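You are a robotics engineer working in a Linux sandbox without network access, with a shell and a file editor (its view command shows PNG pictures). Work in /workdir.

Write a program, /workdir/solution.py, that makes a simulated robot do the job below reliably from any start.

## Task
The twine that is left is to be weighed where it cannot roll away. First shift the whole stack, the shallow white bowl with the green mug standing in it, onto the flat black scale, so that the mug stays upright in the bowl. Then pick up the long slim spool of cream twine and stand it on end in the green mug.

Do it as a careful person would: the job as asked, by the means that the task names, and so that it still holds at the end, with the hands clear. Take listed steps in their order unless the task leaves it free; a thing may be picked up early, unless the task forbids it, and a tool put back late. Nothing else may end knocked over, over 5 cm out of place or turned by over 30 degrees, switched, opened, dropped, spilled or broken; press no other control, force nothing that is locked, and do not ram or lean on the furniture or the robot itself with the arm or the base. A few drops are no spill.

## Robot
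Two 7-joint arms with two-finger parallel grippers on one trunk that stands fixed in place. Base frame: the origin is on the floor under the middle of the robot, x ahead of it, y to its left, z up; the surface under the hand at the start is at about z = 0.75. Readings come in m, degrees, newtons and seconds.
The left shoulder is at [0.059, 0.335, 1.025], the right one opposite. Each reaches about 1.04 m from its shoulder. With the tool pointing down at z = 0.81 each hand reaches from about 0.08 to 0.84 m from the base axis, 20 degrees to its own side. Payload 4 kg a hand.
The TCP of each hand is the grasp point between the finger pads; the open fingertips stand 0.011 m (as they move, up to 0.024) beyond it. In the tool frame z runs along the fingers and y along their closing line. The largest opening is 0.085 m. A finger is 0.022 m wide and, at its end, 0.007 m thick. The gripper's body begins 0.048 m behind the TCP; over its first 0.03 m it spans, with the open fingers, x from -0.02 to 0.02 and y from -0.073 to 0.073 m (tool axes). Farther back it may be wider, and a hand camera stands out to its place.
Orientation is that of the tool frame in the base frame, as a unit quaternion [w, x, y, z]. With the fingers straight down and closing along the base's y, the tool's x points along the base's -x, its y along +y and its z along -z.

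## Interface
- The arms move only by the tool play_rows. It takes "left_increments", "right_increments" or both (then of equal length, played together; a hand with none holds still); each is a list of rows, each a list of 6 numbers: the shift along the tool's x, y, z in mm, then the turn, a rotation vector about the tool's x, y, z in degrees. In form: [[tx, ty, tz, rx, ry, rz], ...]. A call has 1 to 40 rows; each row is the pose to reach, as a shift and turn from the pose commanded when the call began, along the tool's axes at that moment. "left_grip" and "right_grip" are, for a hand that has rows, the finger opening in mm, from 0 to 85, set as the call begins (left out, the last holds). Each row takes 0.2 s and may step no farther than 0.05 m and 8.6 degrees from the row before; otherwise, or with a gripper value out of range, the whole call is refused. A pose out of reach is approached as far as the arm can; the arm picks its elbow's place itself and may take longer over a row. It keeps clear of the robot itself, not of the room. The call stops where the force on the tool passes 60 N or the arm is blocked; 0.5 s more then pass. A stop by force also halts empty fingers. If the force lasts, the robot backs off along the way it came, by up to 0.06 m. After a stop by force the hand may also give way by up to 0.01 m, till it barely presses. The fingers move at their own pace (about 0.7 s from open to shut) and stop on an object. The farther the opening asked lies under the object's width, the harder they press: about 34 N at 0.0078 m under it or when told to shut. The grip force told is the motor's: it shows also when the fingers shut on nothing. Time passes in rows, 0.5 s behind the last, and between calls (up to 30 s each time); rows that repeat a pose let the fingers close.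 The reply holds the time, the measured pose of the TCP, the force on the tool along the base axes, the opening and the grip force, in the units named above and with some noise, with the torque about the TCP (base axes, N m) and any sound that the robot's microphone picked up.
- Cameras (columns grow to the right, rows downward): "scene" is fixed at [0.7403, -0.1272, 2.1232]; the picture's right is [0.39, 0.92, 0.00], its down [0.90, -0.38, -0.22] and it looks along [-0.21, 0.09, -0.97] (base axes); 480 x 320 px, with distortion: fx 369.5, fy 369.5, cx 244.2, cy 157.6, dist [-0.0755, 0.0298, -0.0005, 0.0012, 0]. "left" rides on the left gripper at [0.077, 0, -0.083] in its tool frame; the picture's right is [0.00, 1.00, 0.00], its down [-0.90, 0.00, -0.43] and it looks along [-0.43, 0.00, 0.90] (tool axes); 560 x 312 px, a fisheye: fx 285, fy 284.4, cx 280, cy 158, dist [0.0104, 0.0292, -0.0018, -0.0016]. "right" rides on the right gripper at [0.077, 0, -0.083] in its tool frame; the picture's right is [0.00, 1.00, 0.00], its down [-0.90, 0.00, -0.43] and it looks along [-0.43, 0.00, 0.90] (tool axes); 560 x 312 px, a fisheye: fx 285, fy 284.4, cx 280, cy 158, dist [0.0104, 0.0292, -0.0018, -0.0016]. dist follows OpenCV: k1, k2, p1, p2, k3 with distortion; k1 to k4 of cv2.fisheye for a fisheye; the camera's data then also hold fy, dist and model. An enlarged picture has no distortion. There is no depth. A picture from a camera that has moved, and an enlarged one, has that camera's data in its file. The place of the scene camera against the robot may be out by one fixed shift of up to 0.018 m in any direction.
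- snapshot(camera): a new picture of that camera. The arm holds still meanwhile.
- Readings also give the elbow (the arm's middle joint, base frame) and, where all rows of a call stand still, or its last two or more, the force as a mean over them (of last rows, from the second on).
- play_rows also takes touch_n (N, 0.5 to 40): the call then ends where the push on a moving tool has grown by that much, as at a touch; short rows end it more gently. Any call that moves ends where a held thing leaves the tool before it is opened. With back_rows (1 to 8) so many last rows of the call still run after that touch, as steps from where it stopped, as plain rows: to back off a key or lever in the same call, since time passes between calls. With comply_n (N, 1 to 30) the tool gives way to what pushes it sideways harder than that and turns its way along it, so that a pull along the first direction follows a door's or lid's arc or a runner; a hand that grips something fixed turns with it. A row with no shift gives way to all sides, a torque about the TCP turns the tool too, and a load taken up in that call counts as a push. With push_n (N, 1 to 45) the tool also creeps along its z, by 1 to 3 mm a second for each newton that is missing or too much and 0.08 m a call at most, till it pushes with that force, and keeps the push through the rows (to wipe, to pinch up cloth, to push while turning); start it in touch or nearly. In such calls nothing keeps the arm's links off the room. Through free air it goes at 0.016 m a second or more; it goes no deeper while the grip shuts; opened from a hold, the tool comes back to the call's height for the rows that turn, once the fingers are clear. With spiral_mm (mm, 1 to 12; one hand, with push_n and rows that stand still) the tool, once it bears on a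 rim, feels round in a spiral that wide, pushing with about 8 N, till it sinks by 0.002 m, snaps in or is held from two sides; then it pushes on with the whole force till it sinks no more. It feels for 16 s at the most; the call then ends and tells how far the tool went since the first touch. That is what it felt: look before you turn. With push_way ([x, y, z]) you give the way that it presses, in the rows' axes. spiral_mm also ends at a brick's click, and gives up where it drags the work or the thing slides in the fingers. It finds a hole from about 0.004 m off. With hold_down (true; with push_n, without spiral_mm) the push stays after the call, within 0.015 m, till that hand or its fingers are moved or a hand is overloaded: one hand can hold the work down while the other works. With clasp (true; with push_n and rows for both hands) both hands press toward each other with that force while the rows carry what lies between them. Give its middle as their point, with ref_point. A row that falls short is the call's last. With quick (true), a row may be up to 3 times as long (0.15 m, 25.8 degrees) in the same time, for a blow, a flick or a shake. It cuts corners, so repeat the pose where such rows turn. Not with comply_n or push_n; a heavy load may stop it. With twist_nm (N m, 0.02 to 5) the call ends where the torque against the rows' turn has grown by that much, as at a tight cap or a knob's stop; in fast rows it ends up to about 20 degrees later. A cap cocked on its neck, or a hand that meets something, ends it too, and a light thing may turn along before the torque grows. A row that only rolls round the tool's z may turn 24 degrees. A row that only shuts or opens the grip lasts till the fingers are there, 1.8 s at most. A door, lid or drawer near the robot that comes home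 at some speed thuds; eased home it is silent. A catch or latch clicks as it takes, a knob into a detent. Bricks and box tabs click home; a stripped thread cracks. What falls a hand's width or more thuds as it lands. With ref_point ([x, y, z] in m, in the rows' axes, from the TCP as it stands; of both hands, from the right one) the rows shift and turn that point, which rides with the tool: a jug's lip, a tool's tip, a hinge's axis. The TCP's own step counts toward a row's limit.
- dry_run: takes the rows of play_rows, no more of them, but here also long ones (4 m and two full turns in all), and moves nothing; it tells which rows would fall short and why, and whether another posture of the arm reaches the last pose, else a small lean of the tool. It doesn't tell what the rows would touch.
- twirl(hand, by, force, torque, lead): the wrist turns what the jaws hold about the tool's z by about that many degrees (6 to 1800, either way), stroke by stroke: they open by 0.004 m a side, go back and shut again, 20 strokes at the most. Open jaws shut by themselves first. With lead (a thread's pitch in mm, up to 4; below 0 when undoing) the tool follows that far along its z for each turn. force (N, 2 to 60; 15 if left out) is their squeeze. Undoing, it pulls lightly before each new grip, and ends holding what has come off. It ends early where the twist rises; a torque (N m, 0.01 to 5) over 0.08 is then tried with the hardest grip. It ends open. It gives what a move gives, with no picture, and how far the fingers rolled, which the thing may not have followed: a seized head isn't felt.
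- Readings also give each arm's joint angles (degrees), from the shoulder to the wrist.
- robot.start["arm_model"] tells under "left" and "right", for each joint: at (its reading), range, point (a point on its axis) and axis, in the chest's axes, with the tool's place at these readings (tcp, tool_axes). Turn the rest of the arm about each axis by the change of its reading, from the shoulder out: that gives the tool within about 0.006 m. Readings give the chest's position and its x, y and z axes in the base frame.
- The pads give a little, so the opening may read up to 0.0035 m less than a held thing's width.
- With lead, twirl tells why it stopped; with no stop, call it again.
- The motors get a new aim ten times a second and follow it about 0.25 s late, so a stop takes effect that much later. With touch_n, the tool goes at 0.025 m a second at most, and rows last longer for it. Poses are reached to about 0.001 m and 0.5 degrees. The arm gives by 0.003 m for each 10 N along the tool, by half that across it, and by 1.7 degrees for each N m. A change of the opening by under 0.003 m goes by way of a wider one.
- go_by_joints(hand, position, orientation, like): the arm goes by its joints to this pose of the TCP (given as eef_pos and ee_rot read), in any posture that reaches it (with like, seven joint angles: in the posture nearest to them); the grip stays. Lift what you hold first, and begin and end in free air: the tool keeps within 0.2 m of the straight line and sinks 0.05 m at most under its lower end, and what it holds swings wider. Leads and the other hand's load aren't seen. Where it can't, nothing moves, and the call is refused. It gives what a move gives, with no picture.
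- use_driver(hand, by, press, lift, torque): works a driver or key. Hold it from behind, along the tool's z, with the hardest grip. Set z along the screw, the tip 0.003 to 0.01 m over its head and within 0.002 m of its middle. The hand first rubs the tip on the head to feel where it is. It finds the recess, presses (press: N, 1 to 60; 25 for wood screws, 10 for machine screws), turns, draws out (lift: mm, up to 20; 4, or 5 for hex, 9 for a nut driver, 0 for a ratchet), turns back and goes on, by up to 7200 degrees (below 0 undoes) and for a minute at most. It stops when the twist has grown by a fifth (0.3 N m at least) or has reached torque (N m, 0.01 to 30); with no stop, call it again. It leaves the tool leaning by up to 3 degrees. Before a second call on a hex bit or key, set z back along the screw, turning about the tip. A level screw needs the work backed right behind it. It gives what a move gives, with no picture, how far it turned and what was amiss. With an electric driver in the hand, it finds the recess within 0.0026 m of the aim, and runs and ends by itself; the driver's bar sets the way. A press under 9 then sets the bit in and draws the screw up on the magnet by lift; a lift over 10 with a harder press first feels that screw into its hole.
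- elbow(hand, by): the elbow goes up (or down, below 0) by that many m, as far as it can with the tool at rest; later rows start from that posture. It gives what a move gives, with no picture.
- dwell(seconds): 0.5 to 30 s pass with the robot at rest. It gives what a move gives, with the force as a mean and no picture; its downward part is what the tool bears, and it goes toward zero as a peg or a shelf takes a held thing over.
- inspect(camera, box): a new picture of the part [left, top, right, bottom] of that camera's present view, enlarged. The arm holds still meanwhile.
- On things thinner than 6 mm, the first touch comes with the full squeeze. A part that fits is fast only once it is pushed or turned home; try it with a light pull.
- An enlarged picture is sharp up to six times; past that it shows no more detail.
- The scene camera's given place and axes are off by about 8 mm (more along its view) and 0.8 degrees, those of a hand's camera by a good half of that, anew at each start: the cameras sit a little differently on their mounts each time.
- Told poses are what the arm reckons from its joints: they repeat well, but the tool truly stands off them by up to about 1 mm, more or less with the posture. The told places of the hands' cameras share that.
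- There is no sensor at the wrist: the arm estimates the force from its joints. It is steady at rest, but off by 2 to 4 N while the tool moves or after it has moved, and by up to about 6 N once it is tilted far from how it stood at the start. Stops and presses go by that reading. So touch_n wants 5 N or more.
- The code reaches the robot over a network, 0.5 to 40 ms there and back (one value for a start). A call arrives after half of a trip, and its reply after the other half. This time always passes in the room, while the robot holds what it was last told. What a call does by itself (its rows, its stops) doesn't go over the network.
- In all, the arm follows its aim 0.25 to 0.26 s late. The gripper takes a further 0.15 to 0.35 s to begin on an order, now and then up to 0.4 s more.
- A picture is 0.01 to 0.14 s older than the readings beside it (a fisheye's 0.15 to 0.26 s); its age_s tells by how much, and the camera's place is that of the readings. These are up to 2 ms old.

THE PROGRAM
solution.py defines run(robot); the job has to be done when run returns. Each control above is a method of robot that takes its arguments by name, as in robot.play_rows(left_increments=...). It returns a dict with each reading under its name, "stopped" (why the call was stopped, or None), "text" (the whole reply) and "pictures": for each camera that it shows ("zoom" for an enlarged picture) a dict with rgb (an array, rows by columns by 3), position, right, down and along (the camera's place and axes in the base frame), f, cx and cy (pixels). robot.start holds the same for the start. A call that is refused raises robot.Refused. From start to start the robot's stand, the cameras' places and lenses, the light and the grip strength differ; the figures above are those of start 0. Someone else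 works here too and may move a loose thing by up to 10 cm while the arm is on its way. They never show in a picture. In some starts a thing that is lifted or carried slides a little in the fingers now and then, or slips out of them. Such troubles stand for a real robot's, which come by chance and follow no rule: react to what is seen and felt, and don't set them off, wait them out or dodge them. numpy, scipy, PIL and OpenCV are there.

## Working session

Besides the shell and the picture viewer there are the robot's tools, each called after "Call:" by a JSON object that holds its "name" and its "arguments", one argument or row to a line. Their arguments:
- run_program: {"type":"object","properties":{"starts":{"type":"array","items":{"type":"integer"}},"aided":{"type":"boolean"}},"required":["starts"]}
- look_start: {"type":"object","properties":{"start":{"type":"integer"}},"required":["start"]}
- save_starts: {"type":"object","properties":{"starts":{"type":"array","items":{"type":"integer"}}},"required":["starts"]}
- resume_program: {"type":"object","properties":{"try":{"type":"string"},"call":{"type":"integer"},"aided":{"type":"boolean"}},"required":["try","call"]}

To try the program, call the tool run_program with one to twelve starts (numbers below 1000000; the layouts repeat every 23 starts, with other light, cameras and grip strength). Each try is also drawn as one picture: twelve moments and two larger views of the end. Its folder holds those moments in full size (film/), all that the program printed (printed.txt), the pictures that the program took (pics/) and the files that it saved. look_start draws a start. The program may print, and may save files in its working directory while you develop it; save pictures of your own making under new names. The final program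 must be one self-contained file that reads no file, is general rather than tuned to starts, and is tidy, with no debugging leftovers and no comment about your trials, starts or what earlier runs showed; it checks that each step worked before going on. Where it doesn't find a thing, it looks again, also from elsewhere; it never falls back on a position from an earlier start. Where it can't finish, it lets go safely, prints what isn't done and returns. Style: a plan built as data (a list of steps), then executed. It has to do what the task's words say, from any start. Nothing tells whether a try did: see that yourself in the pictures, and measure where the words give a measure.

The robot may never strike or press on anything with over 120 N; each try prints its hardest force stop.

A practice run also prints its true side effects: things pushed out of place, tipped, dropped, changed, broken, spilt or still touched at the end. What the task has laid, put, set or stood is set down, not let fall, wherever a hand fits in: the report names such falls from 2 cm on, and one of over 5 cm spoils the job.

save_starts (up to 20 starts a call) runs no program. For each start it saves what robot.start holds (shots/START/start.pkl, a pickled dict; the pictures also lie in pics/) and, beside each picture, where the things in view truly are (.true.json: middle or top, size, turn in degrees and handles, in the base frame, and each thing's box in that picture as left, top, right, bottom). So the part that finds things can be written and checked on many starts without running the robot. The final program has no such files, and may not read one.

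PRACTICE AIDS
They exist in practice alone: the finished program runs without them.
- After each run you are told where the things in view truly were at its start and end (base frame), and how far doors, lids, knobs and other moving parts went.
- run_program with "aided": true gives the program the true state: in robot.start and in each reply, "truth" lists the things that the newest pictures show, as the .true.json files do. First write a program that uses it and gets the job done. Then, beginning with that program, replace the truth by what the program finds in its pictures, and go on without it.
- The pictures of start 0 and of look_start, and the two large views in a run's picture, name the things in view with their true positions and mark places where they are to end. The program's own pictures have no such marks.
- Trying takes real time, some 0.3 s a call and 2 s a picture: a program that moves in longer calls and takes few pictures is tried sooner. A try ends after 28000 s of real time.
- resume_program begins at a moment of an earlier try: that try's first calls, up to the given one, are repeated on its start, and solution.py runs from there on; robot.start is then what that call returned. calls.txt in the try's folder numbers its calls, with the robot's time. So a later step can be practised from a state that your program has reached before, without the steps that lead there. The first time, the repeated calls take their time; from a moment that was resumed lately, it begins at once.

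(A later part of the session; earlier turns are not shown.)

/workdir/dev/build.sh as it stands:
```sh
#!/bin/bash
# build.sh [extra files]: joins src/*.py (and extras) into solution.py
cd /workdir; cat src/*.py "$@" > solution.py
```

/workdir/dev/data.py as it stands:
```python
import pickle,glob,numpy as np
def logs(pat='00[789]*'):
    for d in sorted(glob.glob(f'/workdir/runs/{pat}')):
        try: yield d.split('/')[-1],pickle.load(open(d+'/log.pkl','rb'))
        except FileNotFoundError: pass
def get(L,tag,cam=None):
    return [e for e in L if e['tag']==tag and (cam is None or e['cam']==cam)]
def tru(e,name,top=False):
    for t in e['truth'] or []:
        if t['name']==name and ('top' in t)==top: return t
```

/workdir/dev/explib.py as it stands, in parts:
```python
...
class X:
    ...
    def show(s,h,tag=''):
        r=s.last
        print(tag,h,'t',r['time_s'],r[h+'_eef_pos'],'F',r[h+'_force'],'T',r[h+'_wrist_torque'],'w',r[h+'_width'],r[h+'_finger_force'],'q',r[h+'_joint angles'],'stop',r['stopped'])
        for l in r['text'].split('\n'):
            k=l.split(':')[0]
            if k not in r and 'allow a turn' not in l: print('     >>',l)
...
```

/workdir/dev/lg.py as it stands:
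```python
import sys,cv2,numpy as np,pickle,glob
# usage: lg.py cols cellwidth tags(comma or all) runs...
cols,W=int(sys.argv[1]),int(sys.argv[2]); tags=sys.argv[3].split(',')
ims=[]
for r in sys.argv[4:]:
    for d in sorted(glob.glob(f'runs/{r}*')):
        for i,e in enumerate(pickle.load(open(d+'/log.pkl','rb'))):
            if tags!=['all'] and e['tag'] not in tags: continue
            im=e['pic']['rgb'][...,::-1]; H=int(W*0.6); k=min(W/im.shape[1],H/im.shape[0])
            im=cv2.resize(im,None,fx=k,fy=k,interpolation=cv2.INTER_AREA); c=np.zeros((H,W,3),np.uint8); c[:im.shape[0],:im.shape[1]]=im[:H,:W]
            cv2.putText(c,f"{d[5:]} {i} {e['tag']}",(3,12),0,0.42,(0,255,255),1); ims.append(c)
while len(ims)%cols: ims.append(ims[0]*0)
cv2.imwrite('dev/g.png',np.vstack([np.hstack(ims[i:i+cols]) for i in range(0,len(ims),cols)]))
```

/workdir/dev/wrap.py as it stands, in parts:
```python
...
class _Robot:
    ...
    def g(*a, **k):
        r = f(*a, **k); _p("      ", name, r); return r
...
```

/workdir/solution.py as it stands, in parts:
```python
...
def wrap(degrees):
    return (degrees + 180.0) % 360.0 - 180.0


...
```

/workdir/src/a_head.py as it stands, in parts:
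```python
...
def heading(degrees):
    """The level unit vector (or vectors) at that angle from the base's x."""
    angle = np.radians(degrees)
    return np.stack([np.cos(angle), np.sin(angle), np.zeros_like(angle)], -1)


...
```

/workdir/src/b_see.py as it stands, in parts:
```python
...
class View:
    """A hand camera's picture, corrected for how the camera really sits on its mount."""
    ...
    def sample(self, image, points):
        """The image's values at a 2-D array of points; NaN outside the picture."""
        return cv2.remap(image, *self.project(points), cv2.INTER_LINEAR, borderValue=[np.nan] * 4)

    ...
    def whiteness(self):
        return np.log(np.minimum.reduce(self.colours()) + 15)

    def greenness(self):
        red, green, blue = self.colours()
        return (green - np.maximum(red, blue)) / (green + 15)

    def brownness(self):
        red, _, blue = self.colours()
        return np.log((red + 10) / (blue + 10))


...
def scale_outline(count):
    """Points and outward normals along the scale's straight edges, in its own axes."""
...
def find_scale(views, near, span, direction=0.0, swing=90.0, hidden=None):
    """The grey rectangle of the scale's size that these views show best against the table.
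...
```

View /workdir/runs/010_start1/film.png

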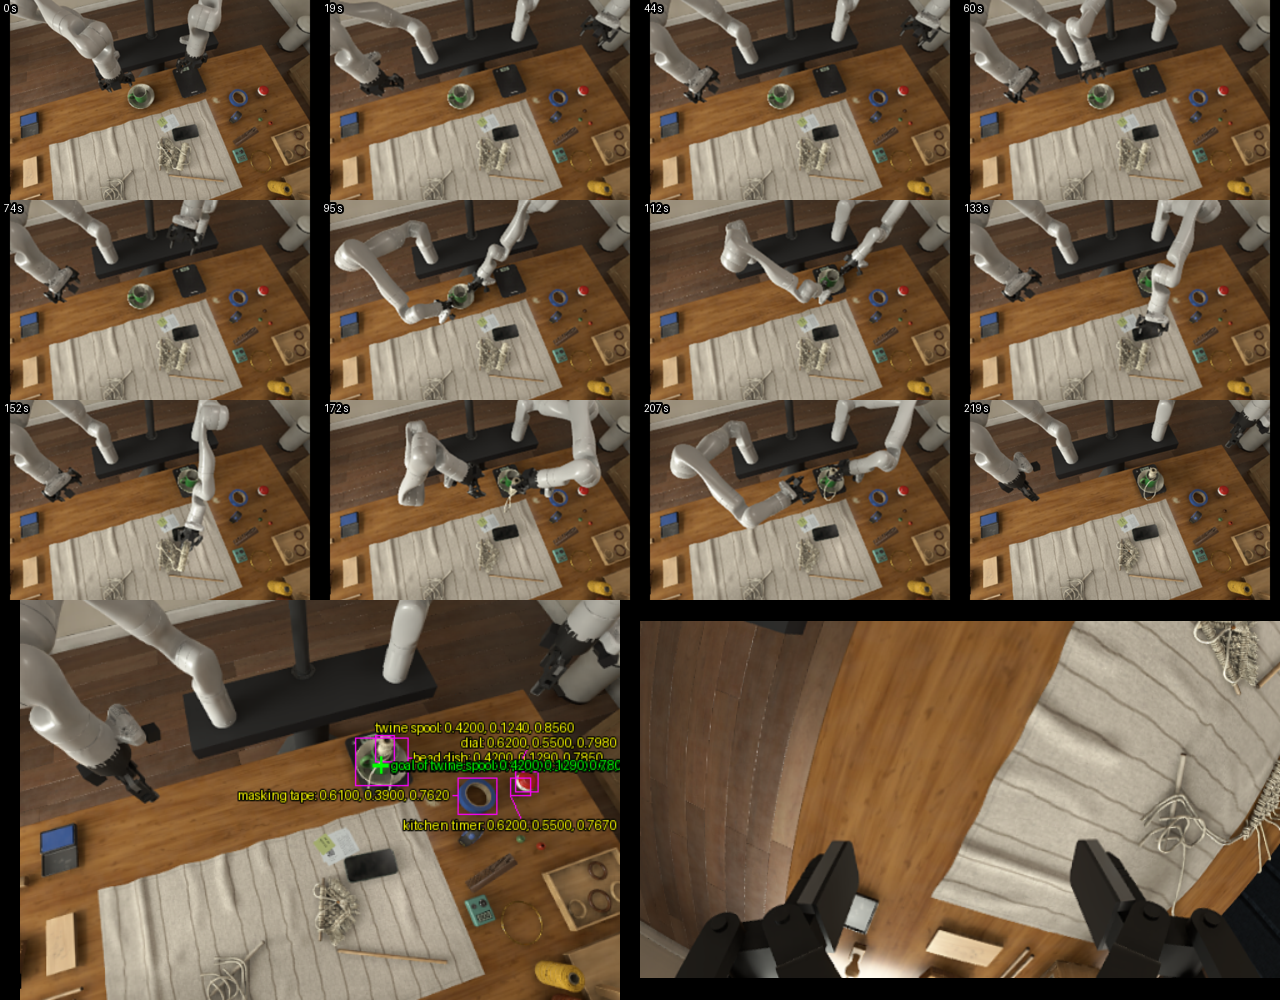

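```bash
cd /workdir
sed -e 's/array(//g; s/np.float64(//g; s/  */ /g' runs/010_start1/dev.txt | sed -E 's/([0-9]\.[0-9]{4})[0-9]+/\1/g' | cut -c1-215 | grep -v "^ PIC"
```

```text
== find the stack
 play 2.6 r [0.4567, -0.4678, 1.1242] w0.0851 F[-0.2, 0.5, -0.1] q[-63, 35, -85, 74, 36, 100, 166] 
 play 9.4 l [0.4132, 0.0317, 1.1474] w0.0851 F[-0.1, 0.6, -0.8] q[41, 8, 1, 82, -1, 73, 1] 
 find_bowl_rim Ring(centre=[ 0.4179, -0.1979, 0.783 ]), radius=0.0835), score=0.8564)
 find_mug_rim Ring(centre=[ 0.4178, -0.1961, 0.85 ]), radius=0.0364), score=0.5319)
 play 12.4 l [0.3914, -0.158, 0.9984] w0.0851 F[0.8, 0.3, -0.4] q[54, 28, -3, 81, 1, 53, -1] 
 find_bowl_rim Ring(centre=[ 0.4191, -0.2002, 0.783 ]), radius=0.0823), score=0.9328)
 find_mug_rim Ring(centre=[ 0.4189, -0.199 , 0.85 ]), radius=0.0367), score=0.6347)
 find_handle -90.9376
== true the cameras
 play 18.7 l [0.463, 0.4684, 1.1279] w0.0851 F[-0.5, -0.5, -0.6] q[-5, 15, 20, 74, -5, 91, 80] 
 dry right hand would fall short: row 4 (row 4: joint 6, 7 at its end (1 is at the shoulder); short by 0.035 m and 9.0 degrees; another posture of the arm reaches the last pose)
 dry right hand would fall short: row 6, 7, 8 (row 6: joint 6, 7 at its end (1 is at the shoulder); short by 0.009 m and 77.0 degrees; another posture of the arm reaches the last pose)
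 dry right hand would fall short: row 3, 4 (row 3: joint 6, 7 at its end (1 is at the shoulder); short by 0.046 m and 15.0 degrees; another posture of the arm reaches the last pose)
 dry right hand would fall short: row 6, 7, 8 (row 6: joint 6, 7 at its end (1 is at the shoulder); short by 0.011 m and 92.0 degrees; another posture of the arm reaches the last pose)
 play 22.4 r [0.4464, -0.1603, 1.0477] w0.0851 F[-0.9, -0.4, 1.3] q[-5, 47, -77, 71, 43, 111, 172] 
 find_bowl_rim Ring(centre=[ 0.4168, -0.2073, 0.783 ]), radius=0.0831), score=0.9329)
 find_mug_rim Ring(centre=[ 0.4167, -0.2073, 0.85 ]), radius=0.0361), score=0.5844)
 play 30.1 r [0.4108, -0.2479, 0.9183] w0.0851 F[0.2, -0.1, 0.4] q[-41, 23, -51, 117, 2, 43, 72] 
 find_bowl_rim Ring(centre=[ 0.4232, -0.1935, 0.783 ]), radius=0.0820), score=0.8702)
 find_mug_rim Ring(centre=[ 0.4233, -0.1938, 0.85 ]), radius=0.0370), score=0.7005)
 play 32.9 r [0.4059, -0.2777, 1.0144] w0.0851 F[0.6, -0.3, 0.1] q[-54, 13, -57, 107, -7, 63, 82] 
 play 34.2 r [0.4058, -0.2777, 1.0142] w0.0851 F[0.5, -0.4, 0.3] q[-54, 13, -57, 107, -7, 63, 82] 
 play 36.6 r [0.3688, -0.2512, 0.9394] w0.0851 F[0.4, -1.2, -0.7] q[-60, 2, -56, 135, -33, 32, 75] 
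 find_bowl_rim Ring(centre=[ 0.4273, -0.1957, 0.783 ]), radius=0.0825), score=0.8995)
 find_mug_rim Ring(centre=[ 0.4266, -0.196 , 0.85 ]), radius=0.0371), score=0.6245)
 fit_mount ([-0.0051, -0.0006, -0.0045, -0.0578, -0.305 , -0.0072]), 0.0005)
 play 39.4 r [0.3391, -0.2809, 1.0309] w0.0851 F[0.4, -0.4, -0.3] q[-66, -18, -38, 125, -38, 67, 89] 
 play 40.8 r [0.3391, -0.2809, 1.0308] w0.0851 F[0.5, -0.5, -0.3] q[-66, -18, -38, 125, -38, 67, 89] 
 play 43.5 r [0.4558, -0.4683, 1.1245] w0.0851 F[0.2, 0.7, -0.1] q[-52, 21, -50, 74, 16, 92, 50] 
 play 50.1 l [0.388, -0.2016, 1.0459] w0.0851 F[-0.8, 0.2, -1.3] q[53, 52, -18, 26, 12, 104, 114] 
 dry left hand would fall short: row 4, 5 (row 4: joint 6, 7 at its end (1 is at the shoulder); short by 0.085 m and 30.0 degrees; another posture of the arm reaches the last pose)
 play 52.1 l [0.3927, -0.2148, 1.0503] w0.0851 F[-1.1, -0.4, -0.6] q[55, 53, -15, 23, 10, 105, 90] 
 find_bowl_rim Ring(centre=[ 0.4198, -0.1998, 0.783 ]), radius=0.0829), score=0.9321)
 find_mug_rim Ring(centre=[ 0.4198, -0.2003, 0.85 ]), radius=0.0365), score=0.5355)
 play 59.8 l [0.3705, -0.2034, 0.9178] w0.0851 F[0.5, -0.4, -1.7] q[81, 45, 26, 69, -2, 62, -65] 
 find_bowl_rim Ring(centre=[ 0.4187, -0.2013, 0.783 ]), radius=0.0816), score=0.8644)
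 find_mug_rim Ring(centre=[ 0.4182, -0.201 , 0.85 ]), radius=0.0369), score=0.7361)
 play 62.6 l [0.3402, -0.205, 1.0132] w0.0851 F[-0.2, -0.2, -1.3] q[84, 40, 27, 61, 0, 76, -67] 
 play 64.0 l [0.3403, -0.205, 1.0129] w0.0851 F[0.0, -0.5, -1.4] q[83, 40, 27, 61, 0, 76, -67] 
 play 67.5 l [0.3523, -0.1015, 0.9144] w0.0851 F[0.2, 1.0, -1.7] q[60, 21, 6, 126, 25, -7, -26] 
 find_bowl_rim Ring(centre=[ 0.4183, -0.1991, 0.783 ]), radius=0.0818), score=0.7319)
 find_mug_rim Ring(centre=[ 0.417 , -0.1976, 0.85 ]), radius=0.0365), score=0.6164)
 fit_mount ([ 0.003 , -0.0007, -0.0033, -0.0581, -0.1528, -0.0503]), 0.0009)
== find the scale
 play 70.3 l [0.3168, -0.0491, 0.9917] w0.0851 F[0.9, -0.3, -2.1] q[30, 5, -26, 128, 16, 8, -16] 
 play 71.7 l [0.3167, -0.0487, 1.0003] w0.0851 F[1.2, -1.2, -1.3] q[27, 4, -30, 127, 12, 10, -11] 
 play 74.3 l [0.4137, 0.0312, 1.1474] w0.0851 F[0.3, 1.2, -2.0] q[17, 9, -28, 82, 5, 73, -3] 
 find_scale Scale(centre=[0.4027, 0.1283, 0.768 ]), bearing=-0.4687), score=0.8354)
 play 76.8 l [0.361, 0.1541, 1.046] w0.0851 F[0.4, 1.1, -2.3] q[7, -6, -20, 114, -4, 54, 5] 
 find_scale Scale(centre=[0.3997, 0.129 , 0.768 ]), bearing=-0.9375), score=0.8362)
 facing_pan Scale(centre=[0.3997, 0.129 , 0.768 ]), bearing=-0.9375), score=0.8362)
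== take the bowl by its rim
 play 80.5 l [0.3936, -0.1598, 0.9973] w0.0851 F[0.3, 0.3, -1.4] q[38, 32, -30, 79, 20, 56, -15] 
 find_bowl_rim Ring(centre=[ 0.4213, -0.2005, 0.783 ]), radius=0.0836), score=0.9331)
 find_mug_rim Ring(centre=[ 0.4211, -0.1996, 0.85 ]), radius=0.0374), score=0.6264)
 find_handle -90.9549
 play 84.6 l [0.3756, -0.0146, 0.9527] w0.0259 F[0.7, -0.8, -1.0] q[2, 19, -39, 119, -23, 21, -30] 
 play 87.2 r [0.5226, -0.3622, 0.952] w0.0262 F[-1.1, 1.2, 0.9] q[-38, 51, -45, 68, 6, 91, 31] 
 play 89.8 l [0.3863, -0.0633, 0.8768] w0.0259 F[-0.4, 0.6, -1.0] q[15, 32, -33, 118, -21, 7, -33] r [0.4967, -0.3215, 0.8768] w0.0262 F[-1.1, 1.3, 2.0] q[-37, 52, -44, 82, 6, 75, 31] 
 find_bowl_rim Ring(centre=[ 0.4202, -0.1976, 0.783 ]), radius=0.0829), score=0.5624)
 find_bowl_rim Ring(centre=[ 0.4235, -0.2032, 0.783 ]), radius=0.0831), score=0.5840)
 play 92.0 l [0.3959, -0.0994, 0.8179] w0.0259 F[0.4, 0.1, -0.5] q[22, 42, -29, 115, -21, 0, -33] r [0.4761, -0.2883, 0.8178] w0.0262 F[-1.2, 1.9, 1.4] q[-35, 56, -43, 90, 8, 64, 29] 
 find_bowl_rim Ring(centre=[ 0.4198, -0.1964, 0.783 ]), radius=0.0818), score=0.3850)
 find_bowl_rim Ring(centre=[ 0.4239, -0.2035, 0.783 ]), radius=0.0821), score=0.5444)
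 play 95.3 l [0.4015, -0.1204, 0.7846] w0.0259 F[-0.9, 0.7, -1.8] q[25, 47, -28, 112, -21, -4, -33] r [0.465, -0.2712, 0.7851] w0.0262 F[-0.2, 1.3, 0.3] q[-33, 58, -41, 94, 9, 57, 28] 
 play 97.4 l [0.4016, -0.1203, 0.7846] w0.0038 F[0.7, -0.1, -1.8] q[25, 47, -28, 112, -20, -3, -32] r [0.4647, -0.2705, 0.7858] w0.0056 F[-2.0, 1.1, 2.9] q[-33, 58, -41, 94, 9, 57, 28] 
== lift the stack
 play 99.0 l [0.4018, -0.1192, 0.8195] w0.0038 F[0.3, 3.5, -8.7] q[26, 42, -26, 111, -22, 4, -34] r [0.4656, -0.2721, 0.8218] w0.0056 F[-0.1, -0.9, 2.1] q[-35, 54, -43, 93, 7, 61, 28] 
 overlap 0.9549
 overlap 0.8945
== carry it over the scale
 play 106.1 l [0.3974, 0.2102, 0.8188] w0.0038 F[-1.5, 3.7, -4.1] q[-44, 44, -50, 133, 1, 9, -10] r [0.4641, 0.0548, 0.8186] w0.0053 F[-0.2, -4.1, -0.9] q[5, 58, -41, 82, 2, 50, 1] 
 play 107.4 l [0.3979, 0.2099, 0.8209] w0.0038 F[-1.8, 5.8, -3.7] q[-44, 43, -50, 132, 0, 11, -10] r [0.4638, 0.0541, 0.8217] w0.0053 F[0.8, -5.7, -1.3] q[5, 58, -41, 82, 2, 49, 0] 
 find_scale Scale(centre=[0.399 , 0.1283, 0.768 ]), bearing=1.875), score=0.1840)
== set it down
 play 109.2 l [0.3989, 0.209, 0.8098] w0.0038 F[1.1, -2.7, -6.3] q[-42, 45, -48, 132, 1, 9, -10] r [0.4642, 0.0558, 0.8115] w0.0053 F[-0.6, 2.4, 1.7] q[4, 59, -41, 83, 2, 48, 1] STOP stopped in row 5 (right hand): t
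 play 110.5 l [0.3981, 0.2092, 0.8064] w0.0038 F[1.3, -2.9, -4.3] q[-42, 45, -48, 133, 1, 7, -10] r [0.4636, 0.0556, 0.8088] w0.0053 F[-1.0, 3.2, 3.0] q[5, 59, -41, 82, 2, 48, 2] STOP stopped in row 4 (right hand): 
 play 111.7 l [0.398, 0.2094, 0.8052] w0.0038 F[0.8, -3.1, -5.5] q[-42, 46, -48, 133, 2, 7, -9] r [0.4636, 0.0561, 0.8087] w0.0053 F[-1.3, 3.3, 1.4] q[5, 59, -41, 82, 2, 49, 1] STOP stopped in row 4 (right hand): th
 play 114.1 l [0.3984, 0.2103, 0.8051] w0.0259 F[1.0, -0.6, -1.4] q[-42, 46, -48, 132, 1, 8, -10] r [0.4643, 0.0542, 0.8093] w0.0259 F[-0.7, 0.9, 1.0] q[6, 58, -40, 82, 2, 49, 0] 
 play 116.8 l [0.3859, 0.2626, 0.8898] w0.0259 F[0.0, 0.9, -2.1] q[-64, 36, -63, 128, -2, 30, -5] r [0.4933, 0.01, 0.894] w0.0259 F[-2.2, 1.9, 1.4] q[0, 52, -42, 77, 0, 62, 2] 
 play 118.6 l [0.3856, 0.2615, 0.9991] w0.0259 F[-0.2, 1.1, -1.2] q[-79, 24, -79, 118, -11, 51, -5] r [0.493, 0.0093, 0.9998] w0.0259 F[-1.3, 0.2, 0.8] q[1, 45, -43, 68, -3, 76, -2] 
== check the stack on the scale
 play 123.5 r [0.4577, -0.4674, 1.1239] w0.0851 F[-0.8, -0.5, -0.4] q[-46, 19, -38, 74, 11, 92, 41] 
 play 126.7 l [0.3761, 0.1542, 1.0149] w0.0851 F[0.5, 0.5, -1.4] q[-65, 4, -94, 116, 4, 47, -2] 
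 find_bowl_rim Ring(centre=[0.4202, 0.1282, 0.801 ]), radius=0.0835), score=0.8604)
 find_mug_rim Ring(centre=[0.4202, 0.129 , 0.868 ]), radius=0.0374), score=0.5921)
 find_handle -91.8063
 find_scale Scale(centre=[0.4005, 0.1298, 0.768 ]), bearing=-0.9375), score=0.7329)
== find the spool
 play 130.3 l [0.6462, 0.0572, 1.0736] w0.0851 F[0.1, -1.0, -2.7] q[-4, 33, -51, 78, 40, 51, -26] 
 find_lying_spool Spool(centre=[ 0.828, -0.067, 0.769]), axis=[ 0.8315, -0.5556, 0. ]), score=0.7461)
 play 133.4 l [0.7411, -0.0211, 0.9478] w0.0851 F[0.3, 0.5, -1.2] q[9, 53, -43, 62, 49, 46, -28] 
 find_lying_spool Spool(centre=[ 0.8355, -0.0695, 0.769 ]), axis=[ 0.8375, -0.5465, 0. ]), score=0.8854)
== take the spool
 play 135.8 l [0.7129, 0.0106, 0.9491] w0.0644 F[0.7, 0.6, -0.9] q[26, 38, 5, 96, 63, -13, -58] 
 play 137.5 l [0.7128, 0.0114, 0.8487] w0.0644 F[0.8, -0.4, -0.7] q[35, 50, 20, 99, 42, -28, -44] 
 find_lying_spool Spool(centre=[ 0.8315, -0.068 , 0.769 ]), axis=[ 0.8549, -0.5188, 0. ]), score=0.8578)
 play 140.0 l [0.7628, -0.0223, 0.8025] w0.0644 F[0.8, 0.8, -1.5] q[33, 59, 17, 86, 43, -23, -46] 
 play 143.5 l [0.7914, -0.0411, 0.7742] w0.0644 F[0.5, 1.5, -1.2] q[32, 65, 15, 77, 46, -20, -50] 
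 play 150.1 l [0.7912, -0.041, 0.7743] w0.0395 F[0.6, 0.1, -2.3] q[32, 65, 15, 77, 46, -20, -50] 
== carry it to the mug
 play 151.6 l [0.7923, -0.0407, 0.8356] w0.0395 F[1.5, 0.4, -1.8] q[28, 58, 7, 77, 57, -13, -55] 
 play 154.8 l [0.7466, -0.0197, 1.0152] w0.0395 F[-0.6, -0.1, -3.4] q[2, 44, -40, 81, 64, 18, -42] 
 play 160.5 l [0.5385, 0.0751, 1.0353] w0.0395 F[0.1, -1.2, -2.1] q[-5, 56, -52, 46, 4, 101, -79] 
 dry right hand would fall short: row 3 (row 3: joint 6 at its end (1 is at the shoulder); short by 0.048 m and 8.0 degrees; another posture of the arm reaches the last pose)
 play 167.5 r [0.5006, -0.231, 1.0983] w0.0851 F[0.7, -0.1, 0.0] q[-40, 20, -79, 94, 36, 69, 128] 
 play 172.3 r [0.5243, -0.0907, 1.0831] w0.0851 F[1.0, 0.4, 0.2] q[-8, 85, -151, 88, 90, 117, 175] 
 dry right hand would fall short: row 1, 2, 3, 4 (row 1: joint 6, 7 at its end (1 is at the shoulder); short by 0.03 m and 14.0 degrees; another posture of the arm reaches the last pose)
 dry right hand would fall short: row 5, 6, 7, 8 (row 5: joint 7 at its end (1 is at the shoulder); short by 0.008 m and 170.0 degrees; another posture of the arm reaches the last pose)
 dry right hand would fall short: row 1, 2, 3, 4 (row 1: joint 6, 7 at its end (1 is at the shoulder); short by 0.017 m and 10.0 degrees; another posture of the arm reaches the last pose)
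 dry right hand would fall short: row 5, 6, 7, 8 (row 5: joint 7 at its end (1 is at the shoulder); short by 0.004 m and 156.0 degrees; another posture of the arm reaches the last pose)
 dry right hand would fall short: row 3 (row 3: joint 6 at its end (1 is at the shoulder); short by 0.02 m and 38.0 degrees; another posture of the arm reaches the last pose)
 dry right hand would fall short: row 1, 2, 3, 4, 5, 6, 7 (row 1: joint 6, 7 at its end (1 is at the shoulder); short by 0.012 m and 30.0 degrees; another posture of the arm reaches the last pose)
 dry right hand would fall short: row 1, 2, 3, 4 (row 1: joint 6, 7 at its end (1 is at the shoulder); short by 0.023 m and 9.0 degrees; another posture of the arm reaches the last pose)
 dry right hand would fall short: row 5, 6, 7, 8 (row 5: joint 6, 7 at its end (1 is at the shoulder); short by 0.005 m and 153.0 degrees; another posture of the arm reaches the last pose)
 play 177.5 r [0.515, -0.072, 1.0524] w0.0851 F[-1.4, 1.3, 0.9] q[15, 52, -28, 33, 5, 118, 138] 
 play 185.5 r [0.5155, -0.0743, 1.0546] w0.0851 F[0.2, -0.2, -0.1] q[37, 19, 5, 85, 7, 62, -29] 
 play 191.6 r [0.5069, -0.0575, 1.0274] w0.0851 F[-0.1, 1.4, 2.3] q[-25, 60, -57, 76, -21, 74, 104] 
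== aim it at the mug
 find_bowl_rim Ring(centre=[0.4221, 0.1278, 0.801 ]), radius=0.0842), score=0.6535)
 find_mug_rim Ring(centre=[0.4222, 0.1258, 0.868 ]), radius=0.0358), score=0.4632)
 play 195.0 l [0.4241, 0.1323, 1.0355] w0.0395 F[-0.5, -0.7, -1.9] q[-24, 42, -59, 80, -1, 86, -75] 
 refit_spool Spool(centre=[0.4246, 0.1326, 0.9805]), axis=[ 0.0086, 0.0059, -0.9999]), score=1.0684)
 play 196.5 l [0.4198, 0.1294, 1.0188] w0.0395 F[-1.0, -1.0, -2.2] q[-24, 43, -59, 82, -1, 83, -74] 
 refit_spool Spool(centre=[0.4203, 0.1295, 0.9622]), axis=[-0.0039, -0.0106, -0.9999]), score=1.0993)
 play 197.9 l [0.4198, 0.1279, 1.0194] w0.0395 F[-0.7, -0.9, -3.3] q[-24, 43, -59, 82, -1, 83, -75] 
== stand it in the mug
 play 205.0 l [0.4194, 0.1279, 0.9102] w0.0395 F[-0.7, -0.7, 0.8] q[-23, 51, -54, 91, 4, 69, -71] STOP stopped in row 33 (left hand): the force on the tool changed by as much as was asked; the commanded pose now lie
 play 207.3 l [0.4194, 0.128, 0.9102] w0.0728 F[-0.2, -0.5, -0.4] q[-23, 51, -54, 91, 4, 69, -71] 
 play 210.1 l [0.4636, 0.1713, 0.989] w0.0728 F[-0.8, 0.5, -2.9] q[-25, 48, -55, 76, 3, 87, -70] 
== check the spool in the mug
 refit_spool Spool(centre=[0.4229, 0.1207, 0.8557]), axis=[-0.0597, 0.0796, 0.995 ]), score=0.9273)
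== take the hands clear
 play 214.1 l [0.461, 0.4695, 1.1257] w0.0851 F[0.4, -0.1, -1.6] q[-54, 23, -56, 73, 20, 94, -43] 
 play 218.5 r [0.4553, -0.4675, 1.1243] w0.0851 F[-0.9, 0.4, 0.1] q[-51, 20, -48, 74, 15, 92, 120] 
```

```bash
cd /workdir; cat > dev/show.sh <<'E'
#!/bin/bash
# show.sh run [from-pattern] [to-pattern]
sed -e 's/array(//g; s/np.float64(//g; s/  */ /g' /workdir/runs/$1/dev.txt | sed -E 's/([0-9]\.[0-9]{4})[0-9]+/\1/g; s/ \(1 is at the shoulder\)//; s/another posture of the arm reaches the last pose/AP/' | sed -n "/${2:-==}/,/${3:-ZZZZ}/p" | cut -c1-${W:-220}
E
chmod +x dev/show.sh; for s in 0 2; do dev/show.sh 010_start$s "== set it" "== check the st" | grep STOP; dev/show.sh 010_start$s "== carry it to" "hands clear" | sed -E 's/(PIC [0-9]+).*(twine spool[^t]*t[0-9]+).*/\1 \2/'; done; dev/show.sh 010_start1 "== check the spool" | grep PIC | sed -E 's/(PIC [0-9]+).*(twine spool[^t]*t[0-9]+).*/\1 \2/'; python dev/lg.py 6 266 "aim it at the mug,check the spool in the mug" 010
```

```text
 play 105.5 l [0.3901, 0.306, 0.8052] w0.0061 F[2.3, 0.9, -0.3] q[-62, 47, -50, 134, 7, 12, -8] r [0.4671, 0.1594, 0.8058] w0.0048 F[-2.7, -0.2, 0.8] q[22, 61, -28, 69, -12, 52, 5] STOP stopped in row 6 (left hand): the 
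 play 106.7 l [0.3893, 0.3048, 0.8034] w0.0061 F[1.6, 1.8, -0.4] q[-62, 47, -50, 134, 7, 11, -7] r [0.4663, 0.1583, 0.8059] w0.0048 F[-2.2, -0.7, 0.5] q[22, 60, -27, 69, -11, 51, 4] STOP stopped in row 3 (left hand): the
== carry it to the mug
 play 146.7 l [0.7934, 0.0573, 0.8344] w0.0401 F[0.2, 0.1, -2.3] q[-147, -60, -143, 84, -118, 40, 109] 
 play 149.8 l [0.7479, 0.0782, 1.0154] w0.0394 F[-0.7, 0.6, -3.6] q[-143, -40, -137, 88, -90, 40, 86] 
 play 155.5 l [0.5391, 0.1727, 1.0347] w0.0405 F[0.9, -0.3, -1.4] q[-168, -48, -148, 51, -46, 118, -37] 
 play 160.8 r [0.4959, 0.0698, 1.0718] w0.0853 F[0.1, 0.0, 0.5] q[17, 38, -10, 63, -36, 82, -84] 
== aim it at the mug
 PIC 25 twine spool [0.536, 0.167, 0.981] y47.0 t180
 find_bowl_rim Ring(centre=[0.4243, 0.2239, 0.801 ]), radius=0.0836), score=0.4520)
 find_mug_rim Ring(centre=[0.4583, 0.2557, 0.868 ]), radius=0.0360), score=0.3247)
 play 164.0 l [0.4264, 0.2323, 1.0354] w0.0405 F[-0.1, -0.2, -1.9] q[-164, -34, -142, 80, -34, 109, -22] 
 PIC 26 twine spool [0.423, 0.227, 0.982] y47.0 t179
 refit_spool Spool(centre=[0.4228, 0.2288, 0.9786]), axis=[-0.0009, 0.0018, -1. ]), score=0.9064)
 play 165.4 l [0.4243, 0.2303, 1.0199] w0.0405 F[-0.7, 0.8, -0.5] q[-165, -34, -143, 82, -34, 106, -21] 
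== stand it in the mug
 play 172.6 l [0.4248, 0.2305, 0.9087] w0.0405 F[0.5, 0.1, 0.7] q[-161, -45, -137, 91, -41, 96, -9] STOP stopped in row 34 (left hand): the force on the tool changed by as much as was asked; the commanded pose now lies o
 play 174.9 l [0.4248, 0.2305, 0.9087] w0.0724 F[0.6, -0.1, -0.4] q[-161, -45, -137, 91, -41, 96, -9] 
 play 177.7 l [0.4682, 0.2736, 0.9872] w0.0724 F[-0.1, -0.5, -3.4] q[-168, -44, -136, 74, -39, 111, -13] 
== check the spool in the mug
 PIC 27 twine spool [0.423, 0.226, 0.856] y45.0 t180
 PIC 28 twine spool [0.423, 0.226, 0.856] y45.0 t180
 refit_spool Spool(centre=[0.4188, 0.2298, 0.8556]), axis=[ 0.0698, -0.0399, 0.9968]), score=0.9132)
== take the hands clear
 play 101.7 l [0.3961, 0.2596, 0.8028] w0.0045 F[2.4, -0.9, -3.0] q[-55, 51, -55, 131, 27, 15, -27] r [0.4643, 0.1101, 0.8046] w0.0053 F[-1.0, 0.9, -3.4] q[14, 60, -35, 77, -5, 48, 3] STOP stopped in row 7 (left hand): t
== carry it to the mug
 play 140.7 l [0.7924, 0.0087, 0.8349] w0.0395 F[-1.1, 0.2, -4.9] q[24, 56, 8, 82, 53, -18, -49] 
 play 143.8 l [0.7474, 0.0286, 1.0155] w0.0395 F[-1.3, -1.1, -3.8] q[-5, 42, -42, 85, 65, 16, -41] 
 play 149.5 l [0.538, 0.1262, 1.0351] w0.0395 F[1.7, -0.7, -3.2] q[-11, 54, -52, 49, 3, 102, -74] 
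 play 154.8 r [0.4951, 0.0246, 1.0723] w0.0848 F[1.0, -1.5, -0.4] q[7, 37, -21, 67, -30, 81, -83] 
== aim it at the mug
 PIC 25 twine spool [0.536, 0.122, 0.985] y35.0 t178
 find_bowl_rim Ring(centre=[0.4213, 0.1803, 0.801 ]), radius=0.0835), score=0.5103)
 find_mug_rim Ring(centre=[0.4236, 0.1765, 0.868 ]), radius=0.0345), score=0.3796)
 play 158.2 l [0.4238, 0.1854, 1.0347] w0.0395 F[1.4, -0.6, -2.4] q[-30, 41, -57, 81, -2, 89, -69] 
 PIC 26 twine spool [0.422, 0.181, 0.984] y36.0 t177
 refit_spool Spool(centre=[0.4238, 0.1854, 0.9851]), axis=[ 0.0118, 0.0121, -0.9999]), score=0.8444)
 play 159.5 l [0.4206, 0.1814, 1.0128] w0.0395 F[-0.4, -0.6, -0.8] q[-30, 42, -56, 84, -2, 86, -68] 
 PIC 27 twine spool [0.418, 0.177, 0.962] y36.0 t179
 refit_spool Spool(centre=[0.4204, 0.181 , 0.9648]), axis=[ 0.0241, 0.0184, -0.9995]), score=0.8971)
 play 160.9 l [0.4207, 0.1819, 1.0116] w0.0395 F[-1.3, -0.8, -1.2] q[-30, 44, -56, 83, -2, 87, -68] 
== stand it in the mug
 play 167.5 l [0.4208, 0.1822, 0.906] w0.0395 F[-0.4, 0.7, 1.5] q[-28, 52, -53, 90, 4, 74, -65] STOP stopped in row 30 (left hand): the force on the tool changed by as much as was asked; the commanded pose now lies on th
 play 169.6 l [0.4208, 0.1822, 0.906] w0.0728 F[-0.1, -0.1, 1.0] q[-28, 52, -53, 90, 4, 74, -65] 
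 play 172.3 l [0.4671, 0.2284, 0.982] w0.0728 F[-0.5, -1.5, -1.3] q[-30, 51, -54, 74, 3, 92, -64] 
== check the spool in the mug
 PIC 28 twine spool [0.419, 0.177, 0.856] y36.0 t180
 PIC 29 twine spool [0.419, 0.177, 0.856] y36.0 t180
 refit_spool Spool(centre=[0.4166, 0.1816, 0.8556]), axis=[ 0.0698, -0.01 , 0.9975]), score=0.9058)
== take the hands clear
 PIC 28 twine spool [0.42, 0.124, 0.856] y40.0 t180
 PIC 29 twine spool [0.42, 0.124, 0.856] y40.0 t180
```

View /workdir/dev/g.png

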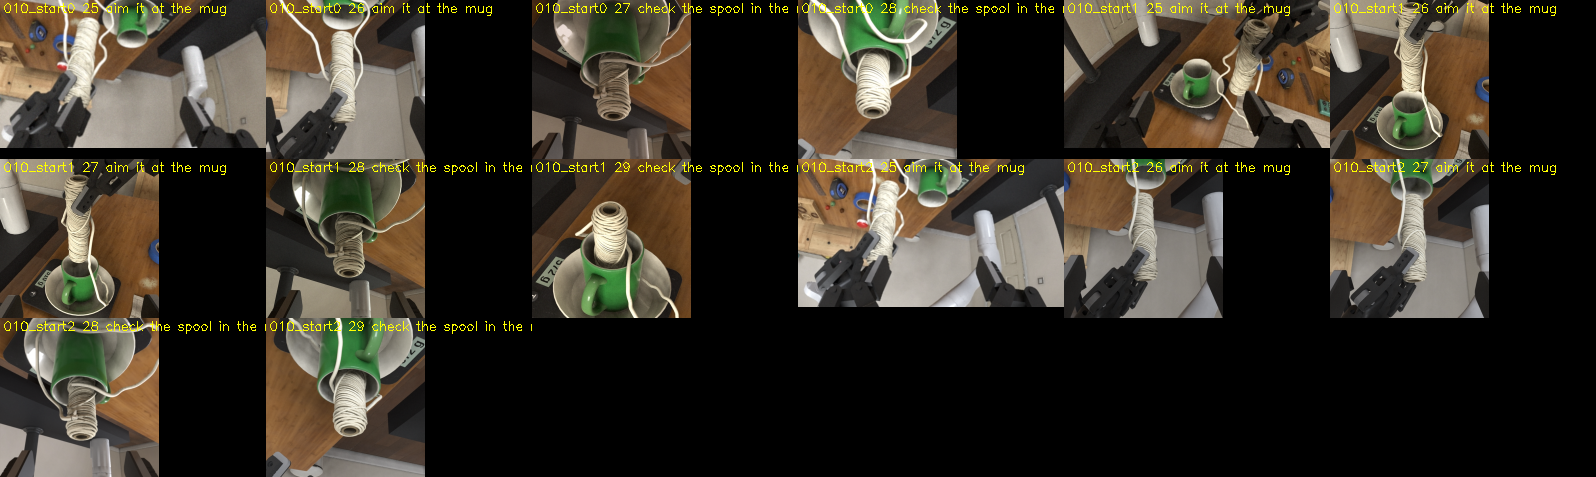

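```bash
cd /workdir; dev/show.sh 010_start0 "==" "== carry it to" | grep -v "PIC\|Ring\|Scale\|handle\|overlap" | sed -E 's/w0\.[0-9]+ F\[[^]]*\] //g' | cut -c1-150
```

```text
== find the stack
 play 3.3 r [0.4579, -0.4693, 1.1255] q[-60, 28, -70, 73, 26, 96, 176] 
 play 10.1 l [0.4132, 0.0318, 1.1481] q[22, 9, -22, 81, 4, 73, -2] 
 play 12.5 l [0.39, -0.065, 0.9974] q[33, 21, -24, 95, 13, 49, -11] 
== true the cameras
 play 18.0 l [0.4597, 0.4705, 1.1223] q[-22, 15, -3, 74, 0, 90, 69] 
 dry right hand would fall short: row 4 (row 4: joint 6, 7 at its end; short by 0.08 m and 18.0 degrees; AP)
 dry right hand would fall short: row 6, 7, 8 (row 6: joint 6, 7 at its end; short by 0.012 m and 79.0 degrees; AP)
 dry right hand would fall short: row 3, 4 (row 3: joint 6, 7 at its end; short by 0.061 m and 18.0 degrees; AP)
 dry right hand would fall short: row 6, 7, 8 (row 6: joint 6, 7 at its end; short by 0.014 m and 94.0 degrees; AP)
 play 22.4 r [0.4367, -0.0562, 1.0481] q[13, 52, -78, 60, 50, 117, 175] 
 play 29.9 r [0.4233, -0.149, 0.9182] q[-25, 30, -55, 110, 12, 45, 61] 
 play 32.7 r [0.4253, -0.1798, 1.0131] q[-37, 23, -62, 101, 4, 62, 69] 
 play 34.0 r [0.4252, -0.1798, 1.013] q[-37, 23, -62, 101, 4, 62, 69] 
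 play 37.3 r [0.3591, -0.1396, 0.9407] q[-19, 3, -52, 134, 5, 20, -3] 
 fit_mount ([-0.0061, 0.0008, 0.0068, -0.3771, -0.099 , -0.1103]), 0.0009)
 play 41.5 r [0.4566, -0.4693, 1.1258] q[-38, 16, -26, 74, 7, 91, 46] 
 play 47.4 l [0.4686, -0.0929, 1.0458] q[33, 56, -32, 24, 12, 113, 120] 
 dry left hand would fall short: row 2, 3, 4 (row 2: joint 6, 7 at its end; short by 0.015 m and 18.0 degrees; AP)
 dry left hand would fall short: row 8 (row 8: joint 6, 7 at its end; short by 0.004 m and 81.0 degrees; AP)
 dry left hand would fall short: row 2, 3, 4 (row 2: joint 6, 7 at its end; short by 0.003 m and 4.0 degrees; AP)
 dry left hand would fall short: row 8 (row 8: joint 6, 7 at its end; short by 0.003 m and 60.0 degrees; AP)
 play 55.0 l [0.3728, -0.0893, 0.9185] q[70, 28, 14, 98, 8, 42, -48] 
 play 57.8 l [0.3443, -0.0807, 1.0141] q[73, 19, 13, 92, 9, 57, -50] 
 play 59.1 l [0.3443, -0.0807, 1.0138] q[73, 19, 13, 92, 9, 57, -50] 
 play 61.7 l [0.343, -0.0088, 0.9157] q[77, 15, 33, 140, 39, -16, -39] 
 fit_mount ([-0.0019, -0.0005, 0.006 , -0.0977, 0.1027, -0.0199]), 0.0010)
== find the scale
 play 67.2 l [0.3034, 0.04, 0.9923] q[15, -7, -29, 138, -39, 10, 41] 
 play 68.5 l [0.3032, 0.0399, 1.0] q[14, -9, -30, 138, -37, 13, 39] 
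 play 70.9 l [0.4134, 0.031, 1.1476] q[3, 12, -46, 81, 11, 74, -8] 
 play 74.1 l [0.3554, 0.242, 1.0465] q[-19, -13, -26, 119, -10, 56, 14] 
== take the bowl by its rim
 play 77.5 l [0.3899, -0.0643, 0.9958] q[18, 26, -47, 95, 28, 52, -23] 
 play 81.7 l [0.3457, 0.0752, 0.9529] q[-33, 12, -64, 132, -30, 19, -24] 
 play 84.8 r [0.5217, -0.2633, 0.952] q[-24, 44, -31, 74, -7, 83, 31] 
 play 87.3 l [0.3647, 0.0285, 0.8768] q[-3, 28, -45, 133, -24, -2, -31] r [0.4953, -0.2224, 0.8768] q[-22, 47, -31, 86, -7, 68, 32] 
 play 89.5 l [0.3801, -0.0059, 0.8184] q[8, 39, -38, 131, -25, -14, -31] r [0.4748, -0.1896, 0.8182] q[-19, 50, -30, 93, -8, 57, 32] 
 play 92.9 l [0.388, -0.0262, 0.7842] q[11, 46, -37, 128, -24, -18, -30] r [0.4644, -0.172, 0.785] q[-17, 53, -30, 96, -7, 50, 32] 
 play 95.2 l [0.388, -0.0258, 0.7839] q[11, 46, -37, 128, -24, -18, -30] r [0.4643, -0.172, 0.7851] q[-17, 53, -30, 96, -7, 50, 32] 
== lift the stack
 play 96.8 l [0.388, -0.0251, 0.8194] q[11, 39, -36, 127, -26, -11, -31] r [0.4643, -0.1722, 0.8206] q[-17, 49, -31, 96, -8, 54, 31] 
== carry it over the scale
 play 103.7 l [0.3884, 0.3055, 0.8199] q[-64, 45, -53, 134, 6, 14, -8] r [0.466, 0.159, 0.8199] q[22, 59, -28, 68, -12, 53, 4] 
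== set it down
 play 105.5 l [0.3901, 0.306, 0.8052] q[-62, 47, -50, 134, 7, 12, -8] r [0.4671, 0.1594, 0.8058] q[22, 61, -28, 69, -12, 52, 5] STOP stopped in row 6 
 play 106.7 l [0.3893, 0.3048, 0.8034] q[-62, 47, -50, 134, 7, 11, -7] r [0.4663, 0.1583, 0.8059] q[22, 60, -27, 69, -11, 51, 4] STOP stopped in row 3
 play 109.0 l [0.3885, 0.305, 0.8034] q[-62, 47, -50, 134, 7, 10, -8] r [0.468, 0.1578, 0.8056] q[22, 60, -27, 69, -12, 52, 3] 
 play 111.8 l [0.3667, 0.3557, 0.8877] q[-83, 38, -66, 129, 2, 33, -2] r [0.4964, 0.1122, 0.8902] q[17, 54, -28, 66, -12, 63, 3] 
 play 113.5 l [0.3674, 0.3555, 1.0004] q[-99, 27, -84, 118, -7, 55, -3] r [0.4967, 0.1121, 0.9999] q[18, 48, -28, 56, -13, 77, -3] 
== check the stack on the scale
 play 119.2 r [0.4614, -0.4698, 1.1237] q[-29, 16, -14, 73, 4, 91, 48] 
 play 122.2 l [0.3742, 0.2435, 1.0156] q[-103, 11, -124, 120, 13, 49, -10] 
== find the spool
 play 125.8 l [0.6462, 0.0584, 1.0738] q[-128, -31, -130, 78, -39, 53, 29] 
 find_lying_spool Spool(centre=[0.8325, 0.031 , 0.769 ]), axis=[ 0.8315, -0.5556, 0. ]), score=0.7029)
 play 128.6 l [0.7422, 0.0662, 0.9472] q[-140, -47, -138, 72, -50, 43, 35] 
 find_lying_spool Spool(centre=[0.837, 0.029, 0.769]), axis=[ 0.8375, -0.5465, 0. ]), score=0.9153)
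== take the spool
 play 131.2 l [0.7133, 0.1089, 0.9492] q[-163, -36, -167, 102, -106, 27, 119] 
 play 132.9 l [0.7146, 0.1093, 0.848] q[-150, -51, -147, 104, -126, 45, 128] 
 find_lying_spool Spool(centre=[0.833, 0.031, 0.769]), axis=[ 0.8492, -0.5281, 0. ]), score=0.8598)
 play 135.1 l [0.7634, 0.076, 0.803] q[-149, -61, -145, 92, -127, 44, 121] 
 play 138.6 l [0.7938, 0.0579, 0.7754] q[-148, -67, -143, 83, -127, 42, 116] 
 play 145.2 l [0.7943, 0.0575, 0.7764] q[-148, -67, -143, 83, -127, 42, 116] 
== carry it to the mug
== aim it at the mug
 play 164.0 l [0.4264, 0.2323, 1.0354] q[-164, -34, -142, 80, -34, 109, -22] 
 refit_spool Spool(centre=[0.4228, 0.2288, 0.9786]), axis=[-0.0009, 0.0018, -1. ]), score=0.9064)
 play 165.4 l [0.4243, 0.2303, 1.0199] q[-165, -34, -143, 82, -34, 106, -21] 
== stand it in the mug
 play 172.6 l [0.4248, 0.2305, 0.9087] q[-161, -45, -137, 91, -41, 96, -9] STOP stopped in row 34 (left hand): the force on the tool changed by as muc
 play 174.9 l [0.4248, 0.2305, 0.9087] q[-161, -45, -137, 91, -41, 96, -9] 
 play 177.7 l [0.4682, 0.2736, 0.9872] q[-168, -44, -136, 74, -39, 111, -13] 
== check the spool in the mug
 refit_spool Spool(centre=[0.4188, 0.2298, 0.8556]), axis=[ 0.0698, -0.0399, 0.9968]), score=0.9132)
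== take the hands clear
 play 180.8 l [0.4595, 0.47, 1.1244] q[-166, -22, -122, 73, -19, 94, -5] 
 play 186.1 r [0.4589, -0.4688, 1.1241] q[-14, 15, 8, 75, -2, 91, -43] 
```

```bash
cd /workdir; cat src/a_head.py src/b_see.py > dev/see.py; cat > dev/t5.py <<'E'
import sys; sys.path.insert(0,'/workdir/dev')
from data import *; from see import *
np.set_printoptions(precision=2,suppress=True,floatmode='fixed')
ims=[]
for n,L in logs('00[78]*'):
    e=get(L,'scale')[0]; v=View(e['pic']); c=np.array(tru(e,'cord scale')['centre'])
    s=find_scale([v],c,0.05); fl,no=scale_outline(20); P=s.centre+np.c_[fl,0*fl[:,0]]; N=np.c_[no,0*fl[:,0]]
    B=v.brownness(); o=v.sample(B,(P+N*.008)[None])[0]; i=v.sample(B,(P-N*.008)[None])[0]
    along,across=heading(0.),heading(90.)
    patch=(np.linspace(-0.006,0.006,5)[:,None,None]*along+np.linspace(-0.025,0.025,15)[:,None]*across)
    G=v.greenness(); W=v.whiteness()
    out=[]
    for r in(-.086,.086):
        out+=[np.nanmean(v.sample(G,s.centre+patch+along*r)),np.nanmedian(v.sample(W,s.centre+patch+along*r))-np.nanmedian(v.sample(W,s.centre+patch*[1,.3,1]+along*r+across*.055))]
    print(n,np.nanpercentile(o,[10,50,90]),np.nanpercentile(i,[10,50,90]),np.array(out))
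    ims.append(cv2.resize(e['pic']['rgb'][:,130:430,::-1],None,fx=.75,fy=.75))
ims.append(ims[0]*0)
cv2.imwrite('dev/g.png',np.vstack([np.hstack(ims[:7]),np.hstack(ims[7:14])]))
E
python dev/t5.py
```

```text
007_start1 [0.70 0.88 0.98] [0.06 0.12 0.18] [ 0.07  1.03 -0.03  0.12]
008_start10 [0.47 0.70 0.77] [-0.10 -0.08 -0.03] [ 0.01  0.92 -0.07  0.11]
008_start11 [0.72 0.86 0.94] [0.08 0.11 0.14] [ 0.04  0.99 -0.05  0.25]
008_start12 [0.72 0.93 1.02] [0.10 0.14 0.80] [ 0.05  0.93 -0.05  0.03]
008_start13 [0.61 0.73 0.81] [-0.11 -0.08  0.08] [ 0.03  0.91 -0.06  0.08]
008_start2 [0.56 0.79 0.87] [-0.01  0.01  0.05] [ 0.06  0.94 -0.03  0.15]
008_start3 [0.66 0.77 0.85] [-0.04 -0.02  0.06] [ 0.05  0.97 -0.05  0.14]
008_start4 [0.66 0.80 0.89] [0.01 0.04 0.08] [ 0.06  1.02 -0.03  0.15]
008_start5 [0.56 0.80 0.86] [-0.04 -0.00  0.04] [ 0.06  1.04 -0.02  0.12]
008_start6 [0.71 0.87 0.96] [0.07 0.09 0.13] [ 0.05  0.99 -0.04  0.12]
008_start7 [0.55 0.74 0.84] [-0.05 -0.01  0.02] [ 0.03  0.98 -0.05  0.27]
008_start8 [0.62 0.81 0.89] [-0.00  0.02  0.06] [ 0.08  0.93 -0.01  0.20]
008_start9 [0.68 0.80 0.87] [-0.02  0.01  0.04] [ 0.07  0.92 -0.03  0.05]
```

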